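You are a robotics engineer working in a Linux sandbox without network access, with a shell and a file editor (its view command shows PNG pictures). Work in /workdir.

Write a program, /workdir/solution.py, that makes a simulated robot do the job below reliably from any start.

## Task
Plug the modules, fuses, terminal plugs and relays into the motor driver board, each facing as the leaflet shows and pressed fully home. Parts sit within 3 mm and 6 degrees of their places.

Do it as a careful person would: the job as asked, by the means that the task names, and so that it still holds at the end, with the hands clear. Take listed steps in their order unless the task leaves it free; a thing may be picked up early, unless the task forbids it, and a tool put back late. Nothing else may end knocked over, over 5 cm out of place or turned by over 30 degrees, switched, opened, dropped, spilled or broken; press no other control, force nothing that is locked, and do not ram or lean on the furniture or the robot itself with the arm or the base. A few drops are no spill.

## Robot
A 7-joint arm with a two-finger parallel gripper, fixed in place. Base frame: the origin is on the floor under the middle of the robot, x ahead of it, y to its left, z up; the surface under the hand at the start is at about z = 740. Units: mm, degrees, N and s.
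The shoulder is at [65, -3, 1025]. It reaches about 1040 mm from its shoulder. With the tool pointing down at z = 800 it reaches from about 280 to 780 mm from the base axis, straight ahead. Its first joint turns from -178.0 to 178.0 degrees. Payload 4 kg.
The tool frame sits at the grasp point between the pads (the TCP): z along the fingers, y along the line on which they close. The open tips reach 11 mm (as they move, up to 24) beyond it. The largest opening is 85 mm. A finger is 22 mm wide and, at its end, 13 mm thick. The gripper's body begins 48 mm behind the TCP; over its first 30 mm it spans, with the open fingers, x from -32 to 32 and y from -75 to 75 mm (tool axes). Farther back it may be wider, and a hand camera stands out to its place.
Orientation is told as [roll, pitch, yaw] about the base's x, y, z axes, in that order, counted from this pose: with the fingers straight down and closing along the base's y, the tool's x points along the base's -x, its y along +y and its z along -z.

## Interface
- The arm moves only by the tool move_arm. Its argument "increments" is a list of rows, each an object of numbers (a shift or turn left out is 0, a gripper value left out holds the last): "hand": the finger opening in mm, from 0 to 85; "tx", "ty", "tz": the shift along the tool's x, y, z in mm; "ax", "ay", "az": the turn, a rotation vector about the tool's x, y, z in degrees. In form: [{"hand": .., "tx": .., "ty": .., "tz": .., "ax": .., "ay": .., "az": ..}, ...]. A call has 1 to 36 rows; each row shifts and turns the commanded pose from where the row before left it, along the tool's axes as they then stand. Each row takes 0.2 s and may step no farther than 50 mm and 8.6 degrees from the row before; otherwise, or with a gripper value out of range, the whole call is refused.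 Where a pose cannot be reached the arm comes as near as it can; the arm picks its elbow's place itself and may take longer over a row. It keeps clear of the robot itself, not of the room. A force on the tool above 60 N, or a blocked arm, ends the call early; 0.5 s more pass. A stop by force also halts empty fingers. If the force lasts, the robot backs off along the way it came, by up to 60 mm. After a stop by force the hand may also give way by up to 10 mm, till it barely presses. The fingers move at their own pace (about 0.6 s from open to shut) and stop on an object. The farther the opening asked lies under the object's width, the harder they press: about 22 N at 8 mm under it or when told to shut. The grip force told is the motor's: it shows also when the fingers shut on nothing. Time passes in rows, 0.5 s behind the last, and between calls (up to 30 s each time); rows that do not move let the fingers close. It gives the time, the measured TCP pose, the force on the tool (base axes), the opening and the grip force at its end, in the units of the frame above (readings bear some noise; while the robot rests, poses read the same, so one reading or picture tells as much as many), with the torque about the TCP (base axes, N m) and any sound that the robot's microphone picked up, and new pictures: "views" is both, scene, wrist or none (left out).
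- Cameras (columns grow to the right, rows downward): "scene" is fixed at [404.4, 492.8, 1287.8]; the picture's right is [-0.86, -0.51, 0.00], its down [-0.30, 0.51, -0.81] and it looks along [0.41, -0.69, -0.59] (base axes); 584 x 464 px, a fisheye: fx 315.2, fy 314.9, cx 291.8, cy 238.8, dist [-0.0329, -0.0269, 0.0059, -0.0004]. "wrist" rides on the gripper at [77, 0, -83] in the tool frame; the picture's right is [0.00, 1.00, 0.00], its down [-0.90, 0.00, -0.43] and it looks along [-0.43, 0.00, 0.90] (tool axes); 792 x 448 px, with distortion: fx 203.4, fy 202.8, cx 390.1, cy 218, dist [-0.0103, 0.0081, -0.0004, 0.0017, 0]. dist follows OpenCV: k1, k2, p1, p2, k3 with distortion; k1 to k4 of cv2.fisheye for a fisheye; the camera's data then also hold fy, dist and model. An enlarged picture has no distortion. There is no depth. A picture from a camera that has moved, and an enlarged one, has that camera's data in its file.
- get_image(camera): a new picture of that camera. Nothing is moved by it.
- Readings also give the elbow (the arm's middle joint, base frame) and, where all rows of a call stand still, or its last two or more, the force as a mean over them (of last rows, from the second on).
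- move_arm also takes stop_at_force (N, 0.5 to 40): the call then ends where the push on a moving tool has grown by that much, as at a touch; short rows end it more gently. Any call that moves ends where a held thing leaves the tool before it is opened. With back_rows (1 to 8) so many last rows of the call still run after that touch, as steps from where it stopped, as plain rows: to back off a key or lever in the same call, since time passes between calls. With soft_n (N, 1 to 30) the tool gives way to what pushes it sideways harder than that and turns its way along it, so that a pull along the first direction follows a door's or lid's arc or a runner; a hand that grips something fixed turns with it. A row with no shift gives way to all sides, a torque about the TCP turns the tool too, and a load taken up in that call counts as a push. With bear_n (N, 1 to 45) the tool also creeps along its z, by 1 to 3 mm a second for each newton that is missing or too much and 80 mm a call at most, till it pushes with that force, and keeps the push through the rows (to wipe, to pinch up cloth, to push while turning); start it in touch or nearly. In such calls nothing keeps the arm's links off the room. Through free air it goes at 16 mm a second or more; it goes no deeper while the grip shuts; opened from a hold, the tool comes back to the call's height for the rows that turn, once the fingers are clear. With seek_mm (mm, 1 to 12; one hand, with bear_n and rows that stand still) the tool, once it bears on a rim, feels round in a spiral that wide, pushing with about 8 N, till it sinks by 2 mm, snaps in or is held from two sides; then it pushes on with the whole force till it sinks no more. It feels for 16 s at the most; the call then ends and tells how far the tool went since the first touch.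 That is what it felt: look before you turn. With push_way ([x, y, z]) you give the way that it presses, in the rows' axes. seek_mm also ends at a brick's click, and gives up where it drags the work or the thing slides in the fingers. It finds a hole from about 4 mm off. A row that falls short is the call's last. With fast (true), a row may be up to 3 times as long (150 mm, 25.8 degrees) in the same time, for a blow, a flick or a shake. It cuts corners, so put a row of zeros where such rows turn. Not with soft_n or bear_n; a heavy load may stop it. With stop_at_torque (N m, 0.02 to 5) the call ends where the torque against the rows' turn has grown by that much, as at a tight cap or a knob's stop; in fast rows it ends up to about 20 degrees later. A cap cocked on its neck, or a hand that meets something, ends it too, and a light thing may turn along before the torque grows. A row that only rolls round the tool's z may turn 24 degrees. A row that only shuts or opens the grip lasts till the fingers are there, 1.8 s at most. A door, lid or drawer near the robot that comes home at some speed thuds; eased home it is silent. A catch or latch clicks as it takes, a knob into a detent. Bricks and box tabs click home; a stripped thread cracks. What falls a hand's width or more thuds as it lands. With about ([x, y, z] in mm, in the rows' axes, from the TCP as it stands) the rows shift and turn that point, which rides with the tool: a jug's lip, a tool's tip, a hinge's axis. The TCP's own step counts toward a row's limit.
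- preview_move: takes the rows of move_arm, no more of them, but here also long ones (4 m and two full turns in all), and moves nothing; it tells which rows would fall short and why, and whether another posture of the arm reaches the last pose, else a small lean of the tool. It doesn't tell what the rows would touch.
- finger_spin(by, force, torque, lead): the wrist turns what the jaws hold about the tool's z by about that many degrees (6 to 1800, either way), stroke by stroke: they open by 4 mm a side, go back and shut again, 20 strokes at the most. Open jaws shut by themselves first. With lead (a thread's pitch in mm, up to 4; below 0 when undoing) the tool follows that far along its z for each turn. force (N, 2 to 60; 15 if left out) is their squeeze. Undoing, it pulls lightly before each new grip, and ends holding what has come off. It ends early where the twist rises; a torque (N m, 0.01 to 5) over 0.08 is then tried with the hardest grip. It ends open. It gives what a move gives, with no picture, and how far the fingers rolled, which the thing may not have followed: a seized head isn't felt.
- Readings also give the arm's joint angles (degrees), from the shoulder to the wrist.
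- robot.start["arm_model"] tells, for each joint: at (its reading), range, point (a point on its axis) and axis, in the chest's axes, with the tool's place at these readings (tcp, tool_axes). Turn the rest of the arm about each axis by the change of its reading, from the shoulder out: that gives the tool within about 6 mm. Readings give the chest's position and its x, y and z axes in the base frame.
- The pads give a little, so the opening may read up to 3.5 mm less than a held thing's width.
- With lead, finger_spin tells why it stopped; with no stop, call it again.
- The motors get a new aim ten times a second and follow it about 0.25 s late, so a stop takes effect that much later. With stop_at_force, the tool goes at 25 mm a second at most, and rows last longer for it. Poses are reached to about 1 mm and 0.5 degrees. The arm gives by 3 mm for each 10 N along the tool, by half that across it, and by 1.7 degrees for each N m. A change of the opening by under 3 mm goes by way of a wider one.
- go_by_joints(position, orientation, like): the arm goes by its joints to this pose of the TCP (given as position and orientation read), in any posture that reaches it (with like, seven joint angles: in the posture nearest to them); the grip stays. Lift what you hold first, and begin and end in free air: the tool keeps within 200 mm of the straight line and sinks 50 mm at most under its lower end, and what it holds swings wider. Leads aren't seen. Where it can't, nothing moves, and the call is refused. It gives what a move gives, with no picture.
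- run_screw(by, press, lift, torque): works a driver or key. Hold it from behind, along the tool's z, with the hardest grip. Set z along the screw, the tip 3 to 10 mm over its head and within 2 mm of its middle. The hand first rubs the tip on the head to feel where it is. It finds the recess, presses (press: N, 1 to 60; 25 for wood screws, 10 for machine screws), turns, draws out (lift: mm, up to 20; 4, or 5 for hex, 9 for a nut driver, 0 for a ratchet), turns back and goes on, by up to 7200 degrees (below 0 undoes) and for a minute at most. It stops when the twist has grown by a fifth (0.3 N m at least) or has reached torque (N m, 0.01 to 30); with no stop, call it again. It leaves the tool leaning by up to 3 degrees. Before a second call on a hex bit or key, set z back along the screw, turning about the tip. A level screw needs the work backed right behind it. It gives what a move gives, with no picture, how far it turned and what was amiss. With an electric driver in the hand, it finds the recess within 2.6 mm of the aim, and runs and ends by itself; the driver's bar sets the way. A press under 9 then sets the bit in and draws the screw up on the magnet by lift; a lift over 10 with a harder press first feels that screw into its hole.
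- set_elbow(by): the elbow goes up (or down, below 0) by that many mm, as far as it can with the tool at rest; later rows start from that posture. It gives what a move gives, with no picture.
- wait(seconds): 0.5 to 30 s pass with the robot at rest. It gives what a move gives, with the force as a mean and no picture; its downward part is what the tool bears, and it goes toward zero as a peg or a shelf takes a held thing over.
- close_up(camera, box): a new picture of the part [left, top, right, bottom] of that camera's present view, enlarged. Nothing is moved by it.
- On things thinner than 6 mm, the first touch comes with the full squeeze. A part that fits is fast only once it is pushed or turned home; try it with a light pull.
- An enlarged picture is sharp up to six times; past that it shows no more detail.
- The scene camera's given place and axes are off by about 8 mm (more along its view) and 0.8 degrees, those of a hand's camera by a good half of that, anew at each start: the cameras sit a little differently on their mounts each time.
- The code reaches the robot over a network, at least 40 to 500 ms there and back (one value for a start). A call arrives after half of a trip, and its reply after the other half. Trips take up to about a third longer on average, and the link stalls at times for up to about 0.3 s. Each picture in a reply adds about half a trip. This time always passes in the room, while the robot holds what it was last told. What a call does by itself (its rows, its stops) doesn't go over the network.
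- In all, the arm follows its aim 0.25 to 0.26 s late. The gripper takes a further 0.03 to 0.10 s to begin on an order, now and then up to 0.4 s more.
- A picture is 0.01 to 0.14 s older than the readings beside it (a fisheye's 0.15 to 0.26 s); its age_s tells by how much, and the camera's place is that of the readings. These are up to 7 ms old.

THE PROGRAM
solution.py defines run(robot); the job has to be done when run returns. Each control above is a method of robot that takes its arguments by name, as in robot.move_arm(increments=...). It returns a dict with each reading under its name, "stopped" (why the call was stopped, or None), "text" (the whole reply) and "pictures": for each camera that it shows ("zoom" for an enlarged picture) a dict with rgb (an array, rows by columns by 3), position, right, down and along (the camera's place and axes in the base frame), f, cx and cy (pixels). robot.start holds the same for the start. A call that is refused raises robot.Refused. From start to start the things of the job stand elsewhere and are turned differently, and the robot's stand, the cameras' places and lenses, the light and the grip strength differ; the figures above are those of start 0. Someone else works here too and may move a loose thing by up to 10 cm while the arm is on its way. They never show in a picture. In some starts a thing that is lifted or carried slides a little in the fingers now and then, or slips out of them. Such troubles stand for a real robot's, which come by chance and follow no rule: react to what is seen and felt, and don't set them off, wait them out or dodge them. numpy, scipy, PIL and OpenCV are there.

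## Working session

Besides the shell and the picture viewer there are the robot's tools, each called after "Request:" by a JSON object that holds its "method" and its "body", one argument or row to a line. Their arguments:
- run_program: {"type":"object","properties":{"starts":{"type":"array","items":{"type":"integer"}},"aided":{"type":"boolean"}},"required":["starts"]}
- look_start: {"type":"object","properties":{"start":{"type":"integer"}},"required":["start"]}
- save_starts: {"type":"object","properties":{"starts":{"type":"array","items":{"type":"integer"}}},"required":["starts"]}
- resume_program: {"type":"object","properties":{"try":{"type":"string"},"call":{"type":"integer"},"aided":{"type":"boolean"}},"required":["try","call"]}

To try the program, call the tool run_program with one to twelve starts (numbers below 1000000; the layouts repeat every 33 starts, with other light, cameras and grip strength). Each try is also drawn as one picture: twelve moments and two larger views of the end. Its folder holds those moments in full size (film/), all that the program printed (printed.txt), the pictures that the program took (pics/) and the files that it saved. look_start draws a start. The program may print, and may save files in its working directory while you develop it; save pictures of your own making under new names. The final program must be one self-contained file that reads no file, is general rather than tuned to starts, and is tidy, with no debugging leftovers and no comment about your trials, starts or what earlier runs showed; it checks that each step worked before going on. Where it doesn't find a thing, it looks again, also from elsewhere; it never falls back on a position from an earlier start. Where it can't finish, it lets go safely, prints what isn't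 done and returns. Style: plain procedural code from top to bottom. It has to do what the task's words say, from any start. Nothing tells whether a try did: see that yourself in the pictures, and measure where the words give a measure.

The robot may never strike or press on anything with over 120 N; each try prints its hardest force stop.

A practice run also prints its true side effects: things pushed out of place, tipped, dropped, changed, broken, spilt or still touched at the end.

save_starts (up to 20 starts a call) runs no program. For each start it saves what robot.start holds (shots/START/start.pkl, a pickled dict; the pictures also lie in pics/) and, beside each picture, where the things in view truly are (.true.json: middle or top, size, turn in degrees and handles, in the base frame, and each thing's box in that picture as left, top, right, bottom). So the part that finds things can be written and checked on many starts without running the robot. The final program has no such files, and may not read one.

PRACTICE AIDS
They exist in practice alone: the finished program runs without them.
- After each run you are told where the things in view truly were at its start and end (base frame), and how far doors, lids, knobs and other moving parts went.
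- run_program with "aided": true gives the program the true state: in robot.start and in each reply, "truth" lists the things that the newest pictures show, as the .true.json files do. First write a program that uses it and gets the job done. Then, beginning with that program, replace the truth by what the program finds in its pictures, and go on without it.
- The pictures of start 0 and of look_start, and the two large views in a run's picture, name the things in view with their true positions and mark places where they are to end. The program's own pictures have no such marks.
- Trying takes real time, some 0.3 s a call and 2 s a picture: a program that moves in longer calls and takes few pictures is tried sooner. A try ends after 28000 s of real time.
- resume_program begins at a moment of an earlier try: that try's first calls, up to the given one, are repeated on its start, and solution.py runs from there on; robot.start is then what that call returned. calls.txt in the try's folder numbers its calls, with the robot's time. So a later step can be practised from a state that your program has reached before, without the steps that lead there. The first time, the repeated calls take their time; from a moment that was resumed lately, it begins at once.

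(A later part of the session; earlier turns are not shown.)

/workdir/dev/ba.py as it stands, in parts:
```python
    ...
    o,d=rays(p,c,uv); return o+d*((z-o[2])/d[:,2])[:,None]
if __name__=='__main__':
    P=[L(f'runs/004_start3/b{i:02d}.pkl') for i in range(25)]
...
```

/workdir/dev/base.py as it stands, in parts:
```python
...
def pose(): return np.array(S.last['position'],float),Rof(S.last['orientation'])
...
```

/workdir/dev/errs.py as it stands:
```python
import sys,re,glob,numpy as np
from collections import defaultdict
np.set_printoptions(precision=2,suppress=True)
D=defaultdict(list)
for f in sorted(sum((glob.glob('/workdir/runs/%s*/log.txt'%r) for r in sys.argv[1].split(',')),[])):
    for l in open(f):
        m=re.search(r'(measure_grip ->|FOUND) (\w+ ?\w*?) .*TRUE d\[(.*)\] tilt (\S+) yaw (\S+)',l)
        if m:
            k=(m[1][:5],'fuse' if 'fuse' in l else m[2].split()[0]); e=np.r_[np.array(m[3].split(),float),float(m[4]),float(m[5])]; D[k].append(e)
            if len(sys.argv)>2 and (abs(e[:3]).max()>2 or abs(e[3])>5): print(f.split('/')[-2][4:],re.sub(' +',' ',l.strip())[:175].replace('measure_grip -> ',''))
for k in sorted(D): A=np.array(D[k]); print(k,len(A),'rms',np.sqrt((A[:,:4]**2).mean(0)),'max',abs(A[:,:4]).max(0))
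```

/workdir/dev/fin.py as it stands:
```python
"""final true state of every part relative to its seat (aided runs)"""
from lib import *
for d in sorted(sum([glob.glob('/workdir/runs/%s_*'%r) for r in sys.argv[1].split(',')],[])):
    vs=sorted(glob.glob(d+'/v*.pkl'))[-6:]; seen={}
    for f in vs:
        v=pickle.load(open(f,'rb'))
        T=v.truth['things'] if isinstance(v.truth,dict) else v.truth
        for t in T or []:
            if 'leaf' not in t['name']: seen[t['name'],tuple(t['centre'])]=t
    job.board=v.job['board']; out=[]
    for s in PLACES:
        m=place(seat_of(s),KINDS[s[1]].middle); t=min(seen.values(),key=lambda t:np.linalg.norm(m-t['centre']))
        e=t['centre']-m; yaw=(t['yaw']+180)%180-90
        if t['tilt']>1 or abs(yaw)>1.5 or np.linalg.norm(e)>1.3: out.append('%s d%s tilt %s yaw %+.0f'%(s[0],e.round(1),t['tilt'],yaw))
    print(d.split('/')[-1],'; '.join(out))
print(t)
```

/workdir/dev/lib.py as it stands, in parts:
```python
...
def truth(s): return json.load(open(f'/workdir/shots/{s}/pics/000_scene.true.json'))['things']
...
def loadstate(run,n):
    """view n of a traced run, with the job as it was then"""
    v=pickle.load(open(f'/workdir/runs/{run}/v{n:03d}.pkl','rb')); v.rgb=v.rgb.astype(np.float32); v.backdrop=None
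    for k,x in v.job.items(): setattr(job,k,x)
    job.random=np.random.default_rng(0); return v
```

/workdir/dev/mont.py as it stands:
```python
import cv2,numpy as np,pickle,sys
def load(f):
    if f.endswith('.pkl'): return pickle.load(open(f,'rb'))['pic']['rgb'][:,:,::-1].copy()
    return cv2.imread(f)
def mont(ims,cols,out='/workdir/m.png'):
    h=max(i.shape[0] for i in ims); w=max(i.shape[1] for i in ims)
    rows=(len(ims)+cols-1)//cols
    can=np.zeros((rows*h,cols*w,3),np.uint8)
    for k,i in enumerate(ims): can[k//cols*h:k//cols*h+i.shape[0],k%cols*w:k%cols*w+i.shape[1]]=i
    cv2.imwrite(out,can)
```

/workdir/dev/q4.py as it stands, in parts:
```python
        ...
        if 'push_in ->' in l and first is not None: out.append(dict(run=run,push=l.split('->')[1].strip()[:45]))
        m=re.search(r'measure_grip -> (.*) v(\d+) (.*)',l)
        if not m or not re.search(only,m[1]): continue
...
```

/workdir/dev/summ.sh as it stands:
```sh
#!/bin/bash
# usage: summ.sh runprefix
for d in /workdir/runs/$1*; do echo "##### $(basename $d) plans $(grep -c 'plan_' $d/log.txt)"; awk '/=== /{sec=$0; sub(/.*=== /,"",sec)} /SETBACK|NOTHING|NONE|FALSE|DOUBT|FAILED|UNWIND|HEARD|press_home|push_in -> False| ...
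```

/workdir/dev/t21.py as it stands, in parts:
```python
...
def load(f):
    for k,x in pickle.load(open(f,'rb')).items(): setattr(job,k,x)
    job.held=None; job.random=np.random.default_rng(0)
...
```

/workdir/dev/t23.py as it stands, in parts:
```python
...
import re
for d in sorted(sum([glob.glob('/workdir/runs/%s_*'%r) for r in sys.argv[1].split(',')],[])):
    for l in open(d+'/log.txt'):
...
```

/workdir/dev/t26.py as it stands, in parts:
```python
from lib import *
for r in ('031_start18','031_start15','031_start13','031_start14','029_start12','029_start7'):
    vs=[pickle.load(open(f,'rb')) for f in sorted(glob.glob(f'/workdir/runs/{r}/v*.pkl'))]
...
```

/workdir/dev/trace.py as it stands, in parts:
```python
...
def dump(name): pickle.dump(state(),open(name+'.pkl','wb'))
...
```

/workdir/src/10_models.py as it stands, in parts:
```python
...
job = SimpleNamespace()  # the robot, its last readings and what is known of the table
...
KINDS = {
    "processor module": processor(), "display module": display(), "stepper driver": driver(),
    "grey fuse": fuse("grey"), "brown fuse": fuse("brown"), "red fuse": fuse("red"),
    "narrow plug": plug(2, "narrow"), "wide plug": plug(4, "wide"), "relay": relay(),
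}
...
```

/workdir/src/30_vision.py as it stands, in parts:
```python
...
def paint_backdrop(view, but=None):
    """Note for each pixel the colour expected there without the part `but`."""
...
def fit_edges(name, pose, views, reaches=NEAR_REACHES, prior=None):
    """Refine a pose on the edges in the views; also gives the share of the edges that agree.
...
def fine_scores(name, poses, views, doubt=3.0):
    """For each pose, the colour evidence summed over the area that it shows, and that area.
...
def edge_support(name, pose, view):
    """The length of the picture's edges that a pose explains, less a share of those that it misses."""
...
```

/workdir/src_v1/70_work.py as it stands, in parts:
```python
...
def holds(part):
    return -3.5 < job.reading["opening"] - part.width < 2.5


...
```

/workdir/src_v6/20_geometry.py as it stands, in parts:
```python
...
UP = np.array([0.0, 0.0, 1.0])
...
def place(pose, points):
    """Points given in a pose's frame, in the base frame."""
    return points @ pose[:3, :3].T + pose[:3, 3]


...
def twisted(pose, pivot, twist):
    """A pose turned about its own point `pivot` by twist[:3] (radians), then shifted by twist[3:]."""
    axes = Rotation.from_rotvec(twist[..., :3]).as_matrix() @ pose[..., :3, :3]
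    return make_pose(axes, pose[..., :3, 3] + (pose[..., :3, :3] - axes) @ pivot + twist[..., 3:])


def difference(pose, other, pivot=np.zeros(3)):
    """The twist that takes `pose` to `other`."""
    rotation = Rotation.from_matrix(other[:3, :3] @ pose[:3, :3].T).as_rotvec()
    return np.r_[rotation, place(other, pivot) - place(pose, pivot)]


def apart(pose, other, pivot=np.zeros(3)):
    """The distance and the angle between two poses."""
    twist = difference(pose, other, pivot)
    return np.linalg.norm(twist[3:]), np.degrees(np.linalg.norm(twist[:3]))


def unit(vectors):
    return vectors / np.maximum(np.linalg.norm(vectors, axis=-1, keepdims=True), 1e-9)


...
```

```bash
cd /workdir/dev; export OMP_NUM_THREADS=1; sed -i 's/HEARD|press_home|/HEARD|press_home -> False|/' summ.sh; python3 fin.py 034; ./summ.sh 034 | cut -c1-170; grep -h -E 'calibrate|set_up|unwind' ../runs/034*/log.txt | cut -c1-130; python3 errs.py 034 v | cut -c1-170
```

```text
034_start38 
034_start43 
034_start44 
034_start69 
{'name': 'plug-in relay', 'centre': [621.0, -20.0, 780.0], 'size': [22.0, 28.0, 42.0], 'yaw': -90.0, 'tilt': 0, 'foot_top_z': [759.0, 801.0]}
##### 034_start38 plans 16
[] 1.1 unwind UNWIND [123.2, -42.8, 78.3, 86.4, 42.7, 100.5, 140.5]
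[PROCESSOR] 366.4 press_home -> True processor module snap False | 0.2:4 0.1:12 -0.3:19 -0.6:26
[DISPLAY] 434.9 press_home -> True display module snap False | 0.5:5 -0.1:14 -0.3:17 -0.4:23
[DRIVER 1] 503.5 press_home -> True stepper driver snap False | -0.1:5 -0.6:13 -0.8:17 -1.1:26
[DRIVER 2] 569.7 press_home -> True stepper driver snap False | -0.1:6 -0.4:12 -0.7:19 -0.9:24
[DRIVER 3] 641.5 press_home -> True stepper driver snap False | 0.7:6 -0.1:12 -0.6:20 -1.0:25
[FUSE 2 A] 706.9 unwind UNWIND [-48.3, 54.0, -60.9, 124.6, 126.9, 40.3, 76.4]
[FUSE 2 A] 737.8 press_home -> True grey fuse snap False | 0.4:6 -0.2:10 -0.5:17 -0.6:20 -0.8:27
[FUSE 5 A] 865.7 press_home -> True brown fuse snap False | 0.2:6 -0.3:13 -0.6:20 -0.8:27
[FUSE 10 A] 930.5 press_home -> True red fuse snap False | -0.1:7 -0.3:13 -0.6:22 -0.7:32
[MOTOR 1] 996.2 press_home -> True wide plug snap False | 0.2:7 -0.1:13 -0.2:21 -0.4:26
[MOTOR 2]1066.6 press_home -> True wide plug snap False | 0.4:5 -0.1:13 -0.2:19 -0.4:26
[MOTOR 3]1133.8 press_home -> True wide plug snap False | 0.8:8 -0.0:13 -0.2:22 -0.3:28
[12 V IN]1194.1 press_home -> True narrow plug snap False | -0.1:7 -0.5:13 -0.7:20 -0.8:27
[RELAY 1]1268.9 press_home -> True relay snap False | 0.1:4 0.0:10 -0.1:17 -0.1:22 -0.1:28
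[RELAY 2]1341.3 press_home -> True relay snap False | 0.1:7 0.1:13 0.0:19 0.0:22 0.0:29
[RELAY 3]1412.1 press_home -> True relay snap False | 0.1:6 0.0:12 0.0:19 0.0:23
[RELAY 3]1459.1 END cpu 359 pics 114 todo []
##### 034_start43 plans 19
[PROCESSOR] 368.8 note -> HEARD None STOPPED stopped in row 7: the held thing left the tool; the commanded pose is now the measured one F [0.0, 0.5, -0.3] open 10.4
[PROCESSOR] 370.4 press_home -> True processor module snap False | 0.5:7 -0.1:14 -0.4:20 -0.6:26
[DISPLAY] 606.9 press_home -> True display module snap False | 0.1:7 -0.1:12 -0.3:16 -0.4:22 -0.4:26
[DRIVER 1] 683.5 press_home -> True stepper driver snap False | -0.2:6 -0.4:10 -0.5:15 -0.7:21 -0.8:27
[DRIVER 2] 759.8 press_home -> True stepper driver snap False | 0.1:6 -0.1:11 -0.4:16 -0.6:23 -0.9:31
[DRIVER 3] 838.2 press_home -> True stepper driver snap False | 0.2:6 -0.1:13 -0.4:17 -0.6:25
[FUSE 2 A] 921.6 press_home -> True grey fuse snap False | 0.2:5 -0.0:11 -0.3:16 -0.4:21 -0.6:28
[FUSE 5 A]1058.9 press_home -> True brown fuse snap False | 0.9:5 -0.0:11 -0.2:17 -0.3:22 -0.4:29
[FUSE 10 A]1190.6 press_home -> True red fuse snap False | 1.1:7 -0.0:14 -0.2:23 -0.3:28
[MOTOR 1]1266.3 press_home -> True wide plug snap False | 0.6:3 -0.1:10 -0.3:15 -0.4:22 -0.5:25
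[MOTOR 2]1340.8 press_home -> True wide plug snap False | 1.1:8 -0.1:9 -0.2:17 -0.3:22 -0.5:29
[MOTOR 3]1413.2 press_home -> True wide plug snap False | 0.4:4 0.0:14 -0.1:19 -0.5:28
[12 V IN]1482.5 press_home -> True narrow plug snap False | 0.6:7 -0.2:14 -0.4:18 -0.6:27
[RELAY 1]1572.9 press_home -> True relay snap False | 0.5:6 0.4:12 0.2:15 0.1:20 0.1:26
[RELAY 2]1656.4 press_home -> True relay snap False | -0.0:6 -0.0:12 -0.1:18 -0.1:23 -0.1:27
[RELAY 3]1739.5 press_home -> True relay snap False | 0.4:6 0.4:11 0.2:15 0.2:24
[RELAY 3]1790.5 END cpu 461 pics 129 todo []
##### 034_start44 plans 24
[PROCESSOR] 312.4 note -> HEARD None STOPPED stopped in row 7: the held thing left the tool; the commanded pose is now the measured one F [0.3, 0.4, 0.3] open 10.1
[PROCESSOR] 313.9 press_home -> True processor module snap False | -0.1:6 -0.2:13 -0.5:18 -0.7:24
[DISPLAY] 386.1 press_home -> True display module snap False | -0.1:7 -0.4:12 -0.5:16 -0.7:22 -0.8:27
[DRIVER 1] 559.9 press_home -> True stepper driver snap False | -0.1:6 -0.3:11 -0.6:17 -0.8:22 -1.0:30
[DRIVER 2] 623.0 press_home -> True stepper driver snap False | 0.0:6 -0.4:11 -0.7:17 -0.9:21 -1.3:28
[DRIVER 3] 684.6 press_home -> True stepper driver snap False | -0.4:8 -0.4:12 -0.7:20 -0.8:23
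[FUSE 2 A] 822.0 press_home -> True grey fuse snap False | 0.0:4 -0.2:10 -0.7:14 -0.8:20 -1.0:26
[FUSE 5 A] 895.1 press_home -> True brown fuse snap False | -0.2:5 -0.3:10 -0.6:16 -0.6:19 -0.7:26
[FUSE 10 A]1004.8 press_home -> True red fuse snap False | -0.3:6 -0.4:12 -0.6:19 -0.7:25
[MOTOR 1]1070.6 press_home -> True wide plug snap False | 0.4:4 -0.3:10 -0.4:17 -0.5:23
[MOTOR 2]1089.0 plug_in -> FALSE
[MOTOR 2]1097.9 note -> HEARD None STOPPED stopped in row 13: the held thing left the tool; the commanded pose is now the measured on F [1.0, -0.3, -0.9] open 9.9
[MOTOR 2]1097.9 travel SETBACK it slipped out of the fingers short 0
[MOTOR 2]1097.9 search_for ('wide plug', array([616.17, 86.4 , 823.22]))
[MOTOR 2]1101.6 follow_up -> missing {'wide plug': 1}
[MOTOR 2]1416.5 press_home -> True wide plug snap False | 0.2:6 -0.1:13 -0.2:20 -0.3:27
[MOTOR 3]1479.2 press_home -> True wide plug snap False | 1.1:7 -0.2:12 -0.3:20 -0.5:26
[12 V IN]1544.3 press_home -> True narrow plug snap False | -0.2:6 -0.4:13 -0.5:19 -0.6:23 -0.7:31
[RELAY 1]1614.9 press_home -> True relay snap False | 0.0:5 -0.1:10 -0.1:16 -0.1:22 -0.1:28
[RELAY 2]1687.0 press_home -> True relay snap False | 1.3:5 0.9:10 0.3:14 0.1:20 0.0:24
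[RELAY 3]1757.4 press_home -> True relay snap False | 0.2:5 0.1:11 -0.1:16 -0.1:21 -0.1:28
[RELAY 3]1806.7 END cpu 514 pics 155 todo []
##### 034_start69 plans 19
[PROCESSOR] 332.7 note -> HEARD None STOPPED stopped in row 7: the held thing left the tool; the commanded pose is now the measured one F [-0.2, 1.1, 0.8] open 9.8
[PROCESSOR] 334.1 press_home -> True processor module snap False | 0.4:5 0.2:11 -0.1:18 -0.3:24
[DISPLAY] 409.6 press_home -> True display module snap False | 0.3:6 -0.1:13 -0.2:16 -0.5:24
[DRIVER 1] 476.8 press_home -> True stepper driver snap False | -0.1:5 -0.3:12 -0.6:20 -0.8:24
[DRIVER 2] 540.6 press_home -> True stepper driver snap False | 0.4:6 -0.3:13 -0.8:19 -0.9:26
[DRIVER 3] 600.1 press_home -> True stepper driver snap False | 0.1:6 -0.4:12 -0.7:21 -0.9:27
[FUSE 2 A] 668.2 press_home -> True grey fuse snap False | -0.0:6 -0.3:10 -0.6:15
[FUSE 5 A] 668.2 plan_grip -> #7 NONE brown fuse [ 643.6 -184.9 745.1] tilt 87 yaw -93
[FUSE 5 A] 668.2 plan_push -> #8 brown fuse [ 643.6 -184.9 745.1] tilt 87 yaw -93 cost 2.0 PUSH [1. 0. 0.] L35 lean 3 up [-0.06 0. -1. ]
[FUSE 5 A] 786.2 press_home -> True brown fuse snap False | 0.1:6 -0.1:14 -0.3:20 -0.4:24
[FUSE 10 A] 856.7 press_home -> True red fuse snap False | 0.5:5 -0.0:14 -0.3:21 -0.5:29
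[MOTOR 1] 916.0 press_home -> True wide plug snap False | 0.3:7 -0.2:13 -0.3:21 -0.4:28
[MOTOR 2] 978.8 press_home -> True wide plug snap False | 0.1:6 -0.3:15 -0.4:21 -0.5:30
[MOTOR 3]1040.2 press_home -> True wide plug snap False | 0.1:8 -0.4:15 -0.2:24
[12 V IN]1101.7 press_home -> True narrow plug snap False | -0.1:8 -0.3:14 -0.5:22 -0.7:29
[RELAY 1]1168.1 press_home -> True relay snap False | 0.2:7 0.1:14 0.1:21 0.1:24
[RELAY 2]1357.7 press_home -> True relay snap False | 0.2:6 0.1:12 -0.0:17 -0.0:22 -0.1:31
[RELAY 3]1425.5 press_home -> True relay snap False | 0.2:6 0.1:12 0.1:18 0.1:24
[RELAY 3]1476.4 END cpu 429 pics 121 todo []
   1.1     unwind UNWIND [123.2, -42.8, 78.3, 86.4, 42.7, 100.5, 140.5]
  10.8     unwind -> [-4.8, 12.9, -0.2, 101.2, -0.5, 25.8, 0.7] None
  59.7   calibrate -> [0.97 1.   1.   1.   0.98 1.  ] board [564.81  74.61 753.44]
  78.0   calibrate -> [0.97 1.   1.   1.   0.98 1.  ] board [564.78  74.62 753.71]
  78.0  set_up -> table 740.11 leaflet [772.73  38.31 739.84]
 706.9     unwind UNWIND [-48.3, 54.0, -60.9, 124.6, 126.9, 40.3, 76.4]
 719.0     unwind -> [-6.3, 12.9, -2.0, 101.0, 1.0, 26.0, -0.4] None
  55.5   calibrate -> [0.99 1.   1.   0.99 0.99 1.  ] board [564.93 174.83 753.16]
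  73.9   calibrate -> [0.99 1.   1.   0.99 0.99 1.  ] board [564.9  174.84 753.55]
  73.9  set_up -> table 739.95 leaflet [775.09 208.43 739.56]
  45.9   calibrate -> [0.99 1.   1.   1.   0.98 1.  ] board [614.81  25.17 753.68]
  63.6   calibrate -> [0.99 1.   1.   1.   0.98 1.  ] board [614.8   25.17 753.78]
  63.6  set_up -> table 740.18 leaflet [772.08 -10.98 740.08]
  49.1   calibrate -> [1. 1. 1. 1. 1. 1.] board [564.87 -25.09 753.7 ]
  66.9   calibrate -> [1. 1. 1. 1. 1. 1.] board [564.87 -25.09 753.64]
  66.9  set_up -> table 740.04 leaflet [746.86  26.7  740.1 ]
start43 1009.4 brown fuse v84 agree 0.90 match 0.7 lead 70 r[ 4. -6. -3.] t[ 2.5 -0.3 -0.6] open 19.1 SLID TRUE d[-0.8 -0.7 1.6] tilt -6 yaw +0
start43 1019.5 brown fuse v85 agree 0.82 match 0.1 lead 70 r[ 0. -0. 0.] t[-0. 0.2 0.1] open 19.1 SLID TRUE d[ 1. -0.8 0.5] tilt -6 yaw -2
start44 785.1 grey fuse v81 agree 0.52 match 0.0 lead 70 r[ 1. -9. 0.] t[0.1 0.2 0.3] open 18.9 SLID TRUE d[-0.2 0.5 -0.5] tilt +6 yaw -0
start44 1089.0 wide plug v101 agree 0.90 match 0.0 lead 94 r[-1. 8. -2.] t[-0.6 -0.2 -0.7] open 20.7 SLID TRUE d[-0.4 0.2 1.3] tilt +7 yaw +3
start44 1140.7 wide plug v107 agree 0.76 match 0.0 lead 25 r[1. 7. 1.] t[ 0. -0.2 0.4] open 20.4 SLID TRUE d[-0.4 -0.3 -0.2] tilt -7 yaw -1
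start44 1155.2 wide plug v108 agree 0.83 match 1.7 lead 99 r[ 0. 0. -0.] t[ 0. -0.1 0.1] open 20.4 TRUE d[-0.1 1. -0.4] tilt +7 yaw -1
start44 1319.0 wide plug v122 agree 0.91 match 1.4 lead 203 r[-1. 6. -1.] t[-0.1 -0.2 -0.4] open 20.3 SLID TRUE d[0.2 0.4 0.5] tilt -6 yaw +1
start44 1327.1 wide plug v123 agree 0.92 match 1.7 lead 297 r[ 0. 0. -0.] t[0. 0.3 0. ] open 20.3 TRUE d[0.2 0.2 0.4] tilt -6 yaw +0
start44 1372.2 wide plug v127 agree 0.89 match 2.2 lead 432 r[ 2. -7. -0.] t[-0.3 -0.1 -0.4] open 20.4 SLID TRUE d[-0.4 0.3 -0.7] tilt -7 yaw +0
start44 1380.2 wide plug v128 agree 0.82 match 1.8 lead 327 r[ 0. -0. -0.] t[-0.2 0. -0.2] open 20.4 TRUE d[-0.7 0.3 -0.4] tilt -7 yaw -0
start44 1646.8 relay v144 agree 0.63 match 1.8 lead 443 r[-0. 4. -1.] t[ 0.1 -0.2 1.9] open 27.9 SLID TRUE d[-0.5 -0.2 2.1] tilt +4 yaw +1
start69 503.6 stepper driver v58 agree 0.84 match 1.1 lead 7 r[ 0. -0. -0.] t[-0.1 0.1 -0.1] open 11.6 TRUE d[-1.4 -0.1 -2.1] tilt -1 yaw -1
start69 620.4 grey fuse v65 agree 0.82 match 2.7 lead 70 r[ 2. 6. -3.] t[ 0.2 -0.2 0.6] open 19.4 SLID TRUE d[-0.4 -0.1 -0.6] tilt +6 yaw +1
('FOUND', 'display') 6 rms [0.47 0.39 0.26 0.  ] max [0.8 0.5 0.4 0. ]
('FOUND', 'fuse') 18 rms [0.27 0.45 0.28 1.15] max [0.6 0.9 0.6 3. ]
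('FOUND', 'narrow') 4 rms [0.32 0.39 0.16 0.  ] max [0.5 0.7 0.2 0. ]
('FOUND', 'processor') 4 rms [0.32 0.07 0.4  0.  ] max [0.4 0.1 0.7 0. ]
('FOUND', 'relay') 14 rms [0.37 0.38 0.32 0.38] max [0.8 0.6 0.6 1. ]
('FOUND', 'stepper') 14 rms [0.29 0.28 0.27 0.46] max [0.6 0.5 0.4 1. ]
('FOUND', 'wide') 17 rms [0.44 0.36 0.42 0.54] max [0.8 0.8 1.3 2. ]
('measu', 'display') 12 rms [0.42 0.42 0.45 0.71] max [0.9 0.8 0.7 2. ]
('measu', 'fuse') 34 rms [0.52 0.45 0.56 3.1 ] max [1.1 1.  1.6 6. ]
('measu', 'narrow') 8 rms [0.57 0.46 0.42 2.06] max [1.  0.8 0.7 3. ]
('measu', 'processor') 8 rms [0.28 0.26 0.44 0.5 ] max [0.5 0.6 1.  1. ]
('measu', 'relay') 28 rms [0.39 0.42 0.69 0.91] max [0.9 0.9 2.1 4. ]
('measu', 'stepper') 28 rms [0.56 0.51 0.67 1.22] max [1.4 0.9 2.1 3. ]
('measu', 'wide') 33 rms [0.41 0.43 0.71 3.68] max [0.8 1.1 1.5 7. ]
```

```bash
cd /workdir/dev; export OMP_NUM_THREADS=1; sed -i 's/    \/SETBACK//; s/|snap False|/|True snap False|/' summ.sh; cat > t29.py <<'E'
# collect in-hand candidates with their true errors
from lib import *
import lib,re
def terr(name,pose,T):
    T=[t for t in T if all(w in t['name'] for w in name.split())]
    if not T: return None
    m=place(pose,KINDS[name].middle); t=min(T,key=lambda t:np.linalg.norm(m-t['centre'])); per=180 if KINDS[name].symmetric else 360
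    tilt=np.degrees(np.arccos(np.clip(pose[2,2],-1,1)))
    return np.r_[m-t['centre'],tilt-t['tilt'],(np.degrees(np.arctan2(pose[1,0],pose[0,0]))-t['yaw']+per/2)%per-per/2,t['tilt']]
out=[]
for d in sorted(sum([glob.glob('/workdir/runs/%s_*'%r) for r in sys.argv[1].split(',')],[])):
    run=d.split('/')[-1]
    if run=='031_start18': continue
    new=True
    for l in open(d+'/log.txt'):
        if 'plan_' in l: new=True
        if 'push_in' in l: out.append(dict(run=run,push=l))
        m=re.search(r'measure_grip -> (.*) v(\d+) (.*)',l)
        if not m: continue
        v=loadstate(run,int(m[2])); p=job.held
        if p is None or not v.truth: continue
        T=v.truth['things'] if isinstance(v.truth,dict) else v.truth
        out.append(dict(run=run,n=int(m[2]),name=p.name,new=new,first=p.first_grip,tool=job.tool,err0=terr(p.name,job.tool@p.first_grip,T),old=m[3],T=T)); new=False
pickle.dump(out,open('/tmp/t29.pkl','wb'))
for o in out:
    if 'n' in o and o['err0'] is not None:
        m=re.search(r'r\[(.*?)\] t\[(.*?)\].*TRUE d\[(.*)\] tilt (\S+) yaw (\S+)',o['old']); r=np.array(m[1].split(),float)
        if abs(r).max()>4.5: print(o['run'][1:].replace('start',''),o['n'],o['name'][:6],'NEW' if o['new'] else '   ','r',r.astype(int),'t[%s]'%m[2],'err tilt %s yaw %s'%(m[4],m[5]),'| expected err',o['err0'].round().astype(int))
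print(sum('n' in o for o in out))
E
python3 t29.py 025,028,029,030,031,034 | sed 's/  */ /g'
```

```text
25_11 98 grey f r [ 0 -8 0] t[-0.2 0.2 -0.1] err tilt +5 yaw -5 | expected err [ 1 0 1 -3 -4 3]
25_11 102 brown r [0 5 0] t[0.6 0.2 0.6] err tilt +3 yaw -2 | expected err [ 1 0 1 -1 -2 1]
25_11 118 wide p NEW r [ 0 6 -1] t[-0.5 -0.1 -0.5] err tilt +7 yaw +0 | expected err [1 0 0 0 0 0]
25_11 139 wide p NEW r [-1 -5 0] t[-2.1 0.1 1.7] err tilt -2 yaw -0 | expected err [ 0 0 0 3 0 51]
25_11 158 relay r [1 9 0] t[-0. -0.4 -2.4] err tilt +6 yaw +0 | expected err [ 0 1 1 -2 0 2]
25_11 163 relay r [-1 -5 1] t[-0.7 -0.2 -2.6] err tilt -7 yaw +0 | expected err [ -1 2 1 -12 1 12]
25_17 87 wide p NEW r [0 8 1] t[-0.6 0.4 0.4] err tilt +8 yaw -1 | expected err [ 0 0 0 0 0 51]
25_17 103 wide p r [-1 -5 0] t[ 3.6 0.1 -1.5] err tilt -10 yaw -1 | expected err [ 0 -1 -6 -15 -1 15]
25_17 117 wide p r [-1 10 -1] t[ 0.1 -0.5 0. ] err tilt +7 yaw +1 | expected err [-1 -1 0 -4 -1 4]
25_19 111 wide p r [-5 1 -2] t[ 0.2 -0.1 -0. ] err tilt +3 yaw +1 | expected err [ 0 0 0 -2 1 2]
28_1 89 red fu r [-1 -6 -1] t[-0.4 -0.5 -0.6] err tilt +5 yaw +1 | expected err [ 1 0 0 -1 0 1]
28_3 79 brown r [-1 7 -1] t[ 0.2 -0.3 1. ] err tilt +6 yaw -0 | expected err [ 0 0 0 -1 -1 88]
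28_4 62 steppe r [-5 0 -3] t[ 0. -0.5 0.1] err tilt +1 yaw +6 | expected err [-1 -1 1 -1 1 1]
28_4 79 grey f r [ 2 -9 1] t[ 0. -0.1 0.2] err tilt +9 yaw -2 | expected err [0 0 0 0 0 0]
28_4 87 brown NEW r [-1 -6 -1] t[ 1.3 -0. -0.2] err tilt -6 yaw -1 | expected err [ 0 -1 0 0 0 87]
28_4 124 narrow NEW r [-2 -5 1] t[-0.1 -0.1 -0.2] err tilt +4 yaw -0 | expected err [ 0 0 0 -1 0 1]
28_4 125 narrow r [ 2 11 1] t[0.2 0.1 0.5] err tilt +6 yaw -1 | expected err [ 0 0 0 -5 0 5]
29_12 85 grey f NEW r [0 9 0] t[-0.8 -0.1 1.7] err tilt +6 yaw +0 | expected err [ 0 1 0 -2 0 69]
29_12 105 red fu r [-2 -7 0] t[-0. 0.1 0.2] err tilt +5 yaw +4 | expected err [-4 0 2 -2 2 2]
29_12 113 red fu NEW r [ 1 10 1] t[-0.1 -0. 1.6] err tilt +10 yaw -1 | expected err [ 0 0 0 0 0 87]
29_12 114 red fu r [ -1 -10 -1] t[-0.3 0.1 -1.6] err tilt +0 yaw -0 | expected err [ 0 0 -2 10 -2 77]
29_12 125 wide p NEW r [-1 9 -1] t[ 0.5 -0.1 0.4] err tilt -9 yaw +1 | expected err [ 0 0 0 0 0 90]
29_12 138 wide p NEW r [ 0 5 -1] t[-0.1 -0.1 0.3] err tilt +5 yaw +0 | expected err [ 1 0 -1 0 0 90]
29_6 134 grey f r [ 2 -8 2] t[-0. 0.3 0.2] err tilt +7 yaw -3 | expected err [ 0 0 1 -1 0 1]
29_6 150 wide p NEW r [-2 -5 1] t[-0.1 0.2 -0.3] err tilt +2 yaw -1 | expected err [ 1 0 0 -3 0 3]
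29_7 95 brown r [1 5 1] t[ 0. 0.7 -0.2] err tilt +3 yaw +0 | expected err [ 0 0 0 -1 1 1]
29_7 124 narrow r [-5 0 -1] t[ 0.8 -0.2 0.9] err tilt -1 yaw +4 | expected err [ 1 0 2 -4 0 4]
29_7 131 relay NEW r [0 5 0] t[ 0. -0.1 -1.6] err tilt +4 yaw -0 | expected err [ 0 1 0 -1 0 1]
29_8 89 red fu NEW r [ 4 -6 -2] t[ 1.7 -0.1 -0.4] err tilt -5 yaw +1 | expected err [-1 1 -1 0 -3 87]
29_8 94 wide p r [-1 -5 1] t[-0.1 -0. -0.6] err tilt +2 yaw +1 | expected err [ 0 0 0 -3 2 3]
29_8 97 wide p NEW r [ 0 -5 1] t[-0.2 -0. 0.3] err tilt +4 yaw -1 | expected err [ 0 0 1 -1 0 1]
30_17 37 wide p NEW r [ 2 -7 1] t[-1.1 0.5 1.7] err tilt -4 yaw +0 | expected err [ 0 0 1 3 1 51]
30_8 46 wide p NEW r [ 1 -5 0] t[-0.1 -0. 0.6] err tilt +5 yaw -0 | expected err [0 0 0 0 0 0]
30_8 53 narrow NEW r [-1 -5 -1] t[-0.2 -0.2 -1.1] err tilt +5 yaw +1 | expected err [0 0 0 0 0 0]
31_13 74 grey f NEW r [-1 -7 2] t[0.6 0.1 0. ] err tilt -7 yaw -0 | expected err [ 0 0 -1 0 2 87]
31_13 75 grey f r [1 7 1] t[ 0.8 0.2 -0.6] err tilt -0 yaw +0 | expected err [ 0 0 -1 -7 0 94]
31_13 108 narrow NEW r [ 2 -5 0] t[-0.2 0.3 -0.8] err tilt +5 yaw -0 | expected err [0 0 0 0 0 0]
31_14 65 steppe r [-1 14 0] t[-0. -0.2 -0.7] err tilt +13 yaw -0 | expected err [ 0 0 0 -1 0 1]
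31_14 70 grey f NEW r [-5 -1 0] t[-0.1 -0.3 -1.4] err tilt +1 yaw +0 | expected err [ 0 0 -2 0 0 87]
31_14 88 red fu NEW r [ 4 -6 -2] t[ 3. -0.1 -0.6] err tilt -6 yaw +1 | expected err [-2 2 -1 0 -4 87]
31_15 85 brown r [0 5 1] t[0.3 0.3 0.6] err tilt +4 yaw -1 | expected err [ 0 0 0 -1 0 1]
34_38 90 wide p NEW r [ 2 -6 0] t[-0.3 0.3 -0. ] err tilt +4 yaw -0 | expected err [0 1 1 2 0 0]
34_43 76 grey f r [ 1 -6 1] t[0.2 0. 0.1] err tilt +3 yaw +1 | expected err [ 0 0 0 -3 2 3]
34_43 80 brown r [0 5 1] t[-0. -0.2 -0.7] err tilt +4 yaw -1 | expected err [ 0 0 0 -1 0 88]
34_43 84 brown NEW r [ 4 -6 -3] t[ 2.5 -0.3 -0.6] err tilt -6 yaw +0 | expected err [-1 -1 -1 0 -4 87]
34_44 81 grey f r [ 1 -9 0] t[0.1 0.2 0.3] err tilt +6 yaw -0 | expected err [ 0 0 0 -3 1 3]
34_44 85 brown r [-1 6 0] t[ 0.1 -0.2 0.3] err tilt +5 yaw +1 | expected err [ 0 0 1 -1 0 1]
34_44 101 wide p NEW r [-1 8 -2] t[-0.6 -0.2 -0.7] err tilt +7 yaw +3 | expected err [-1 0 0 -1 0 1]
34_44 107 wide p NEW r [1 7 1] t[ 0. -0.2 0.4] err tilt -7 yaw -1 | expected err [ -1 0 0 0 0 180]
34_44 122 wide p NEW r [-1 6 -1] t[-0.1 -0.2 -0.4] err tilt -6 yaw +1 | expected err [ 0 0 0 1 0 90]
34_44 127 wide p NEW r [ 2 -7 0] t[-0.3 -0.1 -0.4] err tilt -7 yaw +0 | expected err [ 0 1 -1 0 -1 51]
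34_69 65 grey f NEW r [ 2 6 -3] t[ 0.2 -0.2 0.6] err tilt +6 yaw +1 | expected err [-1 0 0 1 -2 86]
34_69 66 grey f r [-1 -7 0] t[ 0.1 0.2 -0.1] err tilt +1 yaw -3 | expected err [ 1 0 0 -7 -3 7]
34_69 76 red fu r [-2 5 -1] t[0. 0.2 0.1] err tilt +2 yaw +0 | expected err [-1 1 0 -3 -1 3]
771
```

```bash
cd /workdir/dev; export OMP_NUM_THREADS=1; cat > t30.py <<'E'
from lib import *
def terr(name,pose,T):
    T=[t for t in T if all(w in t['name'] for w in name.split())]
    if not T: return None
    m=place(pose,KINDS[name].middle); t=min(T,key=lambda t:np.linalg.norm(m-t['centre'])); per=180 if KINDS[name].symmetric else 360
    tilt=np.degrees(np.arccos(np.clip(pose[2,2],-1,1)))
    return np.r_[m-t['centre'],tilt-t['tilt'],(np.degrees(np.arctan2(pose[1,0],pose[0,0]))-t['yaw']+per/2)%per-per/2,t['tilt']]
if __name__=='__main__':
  out=pickle.load(open('/tmp/t29.pkl','rb')); holds=[]
  for o in out:
    if o.get('new'): holds.append([])
    holds[-1].append(o)
  n=0
  for h in holds:
    g=h[0]['first']; s=[]; big=False
    for o in h:
        if 'push' in o: s.append('PUSH '+o['push'].split('->')[1].split('snap')[0].strip()); continue
        e=terr(o['name'],o['tool']@g,o['T'])
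        if e is None: s.append('?'); continue
        loc=o['tool'][:3,:3].T@e[:3]
        big|=np.linalg.norm(e[:3])>1.8 or abs(e[3])>3.5 or abs(e[4])>3.5
        s.append('v%d t%s tilt %+.0f yaw %+.0f (%d)'%(o['n'],(-loc).round(1),e[3],e[4],e[5]))
    if big: n+=1; print(h[0]['run'][1:].replace('start',''),h[0]['name'][:6],' | '.join(s))
  print(n,len(holds))
E
python3 t30.py | sed 's/  */ /g' | cut -c1-230
```

```text
25_11 steppe v75 t[0.8 0.2 0.1] tilt -1 yaw +2 (105) | v76 t[ 1.9 0.1 -0.1] tilt +1 yaw -1 (1)
25_11 grey f v97 t[ 1.7 -0. -0.4] tilt +0 yaw -2 (87) | v98 t[ 2. -0. -0.4] tilt +1 yaw -2 (3) | PUSH True
25_11 wide p v139 t[ 0.1 0.3 -0.1] tilt +3 yaw -0 (51) | v140 t[0.3 0.4 0.2] tilt +3 yaw -1 (2) | PUSH False | v141 t[-0.7 0.3 -0.4] tilt +4 yaw -0 (1) | PUSH False | v142 t[-0.4 0. 0.2] tilt +5 yaw -0 (1) | PUSH True
25_11 narrow v145 t[0.7 0.1 0.4] tilt -0 yaw -175 (90) | v146 t[0.3 0.6 0.7] tilt -1 yaw -1 (2) | PUSH True
25_16 displa v49 t[0.1 0.3 0.1] tilt -0 yaw +180 (180) | v50 t[ 0.6 -0.6 0.4] tilt +0 yaw +180 (89)
25_16 steppe v86 t[0.2 0.9 0.1] tilt -0 yaw +5 (99) | v87 t[0.8 0.8 0.4] tilt +1 yaw -1 (0) | PUSH True
25_16 brown v147 t[1.7 0.6 1.3] tilt -0 yaw +3 (87) | v148 t[2.3 0.3 1.2] tilt +2 yaw +2 (1) | PUSH True
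25_17 displa v49 t[0.5 0.3 0.4] tilt -1 yaw -180 (179) | v50 t[-0. 0.6 0.3] tilt -0 yaw +161 (90)
25_17 displa v55 t[ 0.9 -0.5 -0. ] tilt -0 yaw -9 (90) | v56 t[ 0.2 -0.4 0.1] tilt +1 yaw +0 (0) | PUSH True
25_17 wide p v101 t[-1.1 -0.1 1.2] tilt -0 yaw +0 (1) | v102 t[-1.1 0.4 0.3] tilt -1 yaw -0 (2) | PUSH False | v103 t[ 4.2 -0.1 -1.8] tilt -14 yaw -0 (15) | PUSH False | v104 t[ 3.8 0.3 -1.6] tilt -15 yaw -0 (20) | PUSH False | v1
25_17 relay v128 t[ 0.2 0.8 -0.1] tilt -0 yaw +30 (90) | v129 t[ 1.2 0.1 -0.4] tilt -0 yaw +30 (90)
25_17 relay v133 t[0.6 0.4 0.8] tilt +0 yaw -55 (90) | v134 t[-0.1 0.1 0.6] tilt +1 yaw +0 (0)
25_19 displa v49 t[-0.2 -0.4 0.3] tilt -0 yaw -180 (180) | v50 t[ 0.3 -0.6 0.9] tilt +0 yaw +180 (90)
25_19 steppe v63 t[ 0.6 -0.3 -0.7] tilt -0 yaw +4 (99) | v64 t[ 1.1 0. -0.6] tilt -0 yaw +4 (99)
25_19 steppe v76 t[ 0.6 -0.6 -0.1] tilt -0 yaw -19 (99) | v77 t[ 0.5 -0.2 -0.7] tilt +1 yaw +2 (4) | PUSH True
25_19 grey f v85 t[ 1.8 -1.2 0.8] tilt -0 yaw -4 (87) | v86 t[ 2. -0.1 1.2] tilt +4 yaw -1 (0) | PUSH True
25_19 brown v89 t[ 2. -0.6 -0.2] tilt -0 yaw -3 (87) | v90 t[ 3. -0.7 0.1] tilt +2 yaw -3 (2) | PUSH True
25_19 red fu v93 t[ 1.3 0.5 -1.5] tilt -0 yaw +2 (87) | v94 t[ 1. 0.4 -1.1] tilt -0 yaw +3 (88)
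25_19 relay v131 t[-1. -0.3 0.2] tilt +0 yaw -37 (90) | v132 t[-0.6 0. -0.6] tilt -0 yaw +18 (90)
25_19 relay v136 t[ 0.1 -0.3 -0.4] tilt +0 yaw +45 (90) | v137 t[ 0.3 0.4 -0.8] tilt -0 yaw -0 (1) | PUSH True
28_1 relay v112 t[-0.1 -0.1 0.9] tilt +1 yaw +0 (0) | v113 t[1. 0.3 3.5] tilt -0 yaw -0 (1) | PUSH False | v114 t[ 1.2 -0.2 4. ] tilt -2 yaw -0 (5) | PUSH False | v115 t[ 0.9 -0.3 4. ] tilt -2 yaw -0 (5) | PUSH False | v116 t[ 0.7
28_16 displa v55 t[-0.2 -0.7 -0.2] tilt -0 yaw -0 (180) | v56 t[-0.1 -0.1 0.7] tilt -0 yaw +5 (91)
28_16 displa v60 t[ 1.2 -0.5 -0.4] tilt +0 yaw -90 (90) | v61 t[ 0.3 0.5 -0.2] tilt +0 yaw +0 (0) | PUSH True
28_16 steppe v82 t[ 0.3 0.2 -0. ] tilt -0 yaw +8 (99) | v83 t[-0.3 0.1 0.2] tilt +3 yaw -2 (1) | PUSH True
28_16 grey f v100 t[ 1.3 0.3 -0.1] tilt +1 yaw +4 (86) | v101 t[ 1.4 0.7 -0.4] tilt +2 yaw +3 (2) | PUSH True
28_4 wide p v115 t[ 0.9 0.4 -0.5] tilt -3 yaw +0 (90) | v116 t[0.2 0. 0.3] tilt -4 yaw -1 (90)
28_4 relay v132 t[0.7 0.2 0.3] tilt -0 yaw +25 (90) | v133 t[-0.7 0.4 -0.4] tilt -0 yaw +10 (90)
28_4 relay v141 t[ 0.3 -0.4 0.5] tilt +0 yaw +20 (90) | v142 t[0.7 0.1 1.2] tilt -0 yaw +0 (1) | PUSH True
29_12 displa v61 t[ 0.1 0.4 -0.2] tilt -0 yaw -1 (180) | v62 t[-0. 0.1 -0.3] tilt -0 yaw +7 (90)
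29_12 displa v67 t[ 0.6 0.4 -0.6] tilt +0 yaw +103 (90) | v68 t[ 0.7 -0.4 -0.4] tilt -0 yaw +0 (1) | PUSH True
29_12 red fu v104 t[2.5 0.7 1.8] tilt +0 yaw +3 (87) | v105 t[1.9 0.6 2.2] tilt +2 yaw +2 (2) | PUSH False | v106 t[ 2.6 0. -1.8] tilt -15 yaw -2 (25) | PUSH True | v107 t[ 3.2 -0.7 -4.7] tilt -33 yaw -0 (43)
29_12 relay v150 t[-0.2 -0.5 -0.4] tilt +1 yaw +4 (94) | v151 t[-0.3 0.2 0.3] tilt +1 yaw -48 (89)
29_12 relay v155 t[-0.3 -0.7 1. ] tilt +0 yaw -72 (90) | v156 t[0.4 0.6 0.7] tilt +0 yaw +0 (2) | PUSH True
29_6 brown v137 t[ 0.8 -0.3 0.1] tilt -0 yaw -0 (87) | v138 t[ 0.8 -0.3 0.2] tilt -0 yaw +1 (1) | PUSH False | v139 t[0.1 0.3 0.1] tilt +4 yaw +1 (0) | PUSH True
29_6 narrow v158 t[-0.7 -0.3 -0. ] tilt +0 yaw +127 (90) | v159 t[-0.5 -0.5 -0.1] tilt +0 yaw +0 (89)
29_6 narrow v163 t[0.3 0.5 0.9] tilt -0 yaw -45 (90) | v164 t[0.6 0.4 1.1] tilt +1 yaw -0 (2) | PUSH True
29_7 wide p v102 t[-0.3 0.1 0.5] tilt +0 yaw -18 (90) | v103 t[ 0.7 -0. 0.4] tilt -0 yaw +0 (1) | PUSH True
29_7 narrow v123 t[-0.4 -0.4 0.6] tilt -1 yaw -0 (90) | v124 t[0.6 0.2 1.9] tilt +1 yaw +0 (4) | PUSH True
29_8 red fu v89 t[ 1.4 -0.2 0.6] tilt +0 yaw -3 (87) | v90 t[1.4 0. 1.1] tilt +1 yaw -2 (6) | PUSH True
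30_17 wide p v30 t[-0.1 -0.2 0.6] tilt -1 yaw -0 (1) | v31 t[ 0.2 -0.4 3.2] tilt -1 yaw -0 (3) | PUSH True
30_17 wide p v37 t[ 0.1 -0.1 0.9] tilt +3 yaw +1 (51) | v38 t[ 0. -0. 0.2] tilt +3 yaw -0 (4) | PUSH False | v39 t[0.1 0.1 1.2] tilt +6 yaw -0 (0) | PUSH True
30_17 relay v69 t[ 0.6 -0.1 0.1] tilt -0 yaw +154 (90) | v70 t[-0. -0.2 0.5] tilt -0 yaw +51 (90)
30_17 relay v74 t[ 1. 0. -0.1] tilt -0 yaw -20 (90) | v75 t[ 0.2 0. -0.4] tilt +0 yaw -0 (0)
31_13 brown v83 t[-1.5 0. 1.1] tilt -2 yaw +1 (89) | v84 t[-1.9 -0.2 0.3] tilt -2 yaw +1 (90)
31_13 relay v120 t[-0.3 0.5 -0.1] tilt +0 yaw -104 (90) | v121 t[-0.1 0.3 0.3] tilt +0 yaw -0 (0) | PUSH True
31_14 grey f v70 t[ 0.1 0.1 -1.8] tilt +0 yaw +0 (87) | v71 t[-0.5 -0. -2.2] tilt +0 yaw +0 (87)
31_14 red fu v88 t[ 2. -0.3 1.6] tilt +0 yaw -4 (87) | v89 t[ 1.8 -0.3 1. ] tilt +2 yaw -2 (6) | PUSH True
31_14 wide p v100 t[ 1.1 -0.4 -1.6] tilt +0 yaw +0 (0) | v101 t[ 1.2 0.6 -1.7] tilt +0 yaw -1 (1) | PUSH True
31_14 relay v108 t[-0.2 0.1 0.3] tilt +0 yaw -1 (0) | v109 t[ 0.5 -0.4 2.1] tilt +0 yaw +0 (0) | PUSH True
31_15 grey f v80 t[-1.3 0. -0.1] tilt -0 yaw +2 (87) | v81 t[-2.1 -0.2 -0.8] tilt +1 yaw +2 (2) | PUSH True
31_15 red fu v88 t[1.3 0.6 0.7] tilt -0 yaw +4 (87) | v89 t[1.2 1. 0.2] tilt +3 yaw +2 (3) | PUSH True
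31_15 relay v112 t[-1. -0.1 1.1] tilt -0 yaw +0 (90) | v113 t[-0.2 -0.4 0.5] tilt -0 yaw -16 (89)
31_15 relay v121 t[ 0.1 -0.2 0.7] tilt +0 yaw -40 (90) | v122 t[0.3 0.7 0.4] tilt +0 yaw +0 (0) | PUSH True
34_38 steppe v53 t[ 0.4 -0.9 0.9] tilt +1 yaw +8 (80) | v54 t[ 0.4 -0.4 0. ] tilt -3 yaw +1 (3) | PUSH True
34_43 displa v49 t[ 1.1 0.2 -0. ] tilt +1 yaw -180 (179) | v50 t[ 0.2 0.1 -0.2] tilt -1 yaw +179 (90)
34_43 grey f v75 t[1.5 0.3 0.7] tilt -0 yaw +4 (87) | v76 t[1.2 0.1 0.2] tilt +2 yaw +2 (3) | PUSH True
34_43 brown v84 t[1.6 0.2 1. ] tilt -0 yaw -4 (87) | v85 t[ 1.6 -0.9 0.2] tilt +1 yaw -2 (6) | PUSH True
34_44 wide p v112 t[-1.1 0. -0.4] tilt -0 yaw +0 (180) | v113 t[-0.6 -0.6 -0.6] tilt -0 yaw +20 (90)
34_44 wide p v131 t[-0.3 -0.6 -0.4] tilt -0 yaw -82 (90) | v132 t[-0.2 0.3 -0.6] tilt -1 yaw -0 (1) | PUSH True
34_44 narrow v135 t[ 0.3 -0.1 0.5] tilt -0 yaw +166 (90) | v136 t[ 0.8 -0.1 0.9] tilt -1 yaw +1 (1) | PUSH True
34_44 relay v143 t[-0.4 -0.3 0.8] tilt +0 yaw +0 (0) | v144 t[-0. 0.3 4.1] tilt +0 yaw +0 (0) | PUSH True
34_69 steppe v57 t[ 2. -0. 1.] tilt -2 yaw +1 (2) | v58 t[1.8 0.1 0.7] tilt +2 yaw +1 (1) | PUSH True
34_69 grey f v65 t[ 0.8 -0.5 0.3] tilt +1 yaw -2 (86) | v66 t[ 0.8 -0.2 0.3] tilt -0 yaw -4 (7) | PUSH True
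34_69 wide p v83 t[-0.9 -0.4 1.5] tilt -2 yaw +0 (2) | v84 t[-0.6 0.2 0.4] tilt +2 yaw -0 (1) | PUSH True
64 373
```

```bash
cd /workdir/dev; export OMP_NUM_THREADS=1; cat > t31.py <<'E'
from t30 import *
import lib
out=pickle.load(open('/tmp/t29.pkl','rb')); holds=[]
for o in out:
    if o.get('new'): holds.append([])
    holds[-1].append(o)
res=[]; k=int(sys.argv[1])
FAM={'firm':[2e4,2000,2e4,15,10,8],'a':[300,3000,300,6,10,0.5],'b':[1500,3000,1500,6,10,0.5],'c':[1500,1e4,1500,3,10,1.5],'loose':[300,100,300,6,10,0.5]}
for hi,h in enumerate(holds):
    if hi%2!=k: continue
    g=h[0]['first']; pushed_=False
    for o in h:
        if 'push' in o: pushed_=True; continue
        v=loadstate(o['run'],o['n']); part=job.held; paint_backdrop(v,part); name=part.name; middle=KINDS[name].middle
        expected,closing=job.tool@g,job.tool[:3,1]
        if terr(name,expected,o['T']) is None: continue
        sight,level=unit(place(expected,middle)-v.camera[:3,3]),unit(np.cross(closing,UP))
        axes=np.kron(np.eye(2),np.c_[level,closing,np.cross(level,closing)])
        fits=[];fam=[]
        for f,st in FAM.items():
            S=[(0,0,0)] if f=='firm' else itertools.product((0,-8,8),(0,-18,18),(0,-2.5,2.5)) if f=='loose' else itertools.product((0,-7,7),(0,),(0,-2.5,2.5))
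            for askew,turned,slid in S:
                slip=np.r_[np.radians(askew*sight+turned*closing),slid*np.cross(sight,closing)]
                fit=fit_edges(name,twisted(expected,middle,slip),[v],prior=(expected,axes@np.diag(st)@axes.T))
                if any(f==f2 and apart(fit[0],q[0],middle)[0]<.15 and apart(fit[0],q[0])[1]<.5 for q,f2 in zip(fits,fam)): continue
                fits.append(fit); fam.append(f)
        poses=[p for p,_ in fits]
        res.append(dict(run=o['run'],n=o['n'],name=name,pushed=pushed_,fam=np.array(fam),agree=np.array([a for _,a in fits]),
            moves=np.array([difference(expected,p,middle)@axes for p in poses]),sup=np.array([edge_support(name,p,v) for p in poses]),
            fine=fine_scores(name,poses,[v],doubt=0.5)[0],err=np.array([terr(name,p,o['T']) for p in poses]),err0=terr(name,expected,o['T']),xup=abs(expected[2,0]),old=o['old'],sight=sight))
pickle.dump(res,open('/tmp/t31_%d.pkl'%k,'wb'))
E
(python3 t31.py 0 > /tmp/o0 2>&1 & python3 t31.py 1 > /tmp/o1 2>&1; wait); cat /tmp/o0 /tmp/o1; ls -la /tmp/t31*
```

```text
Still running in the background as job /tmp/bash_jobs.1000/6b84de9b13ff (pid 5146).
```

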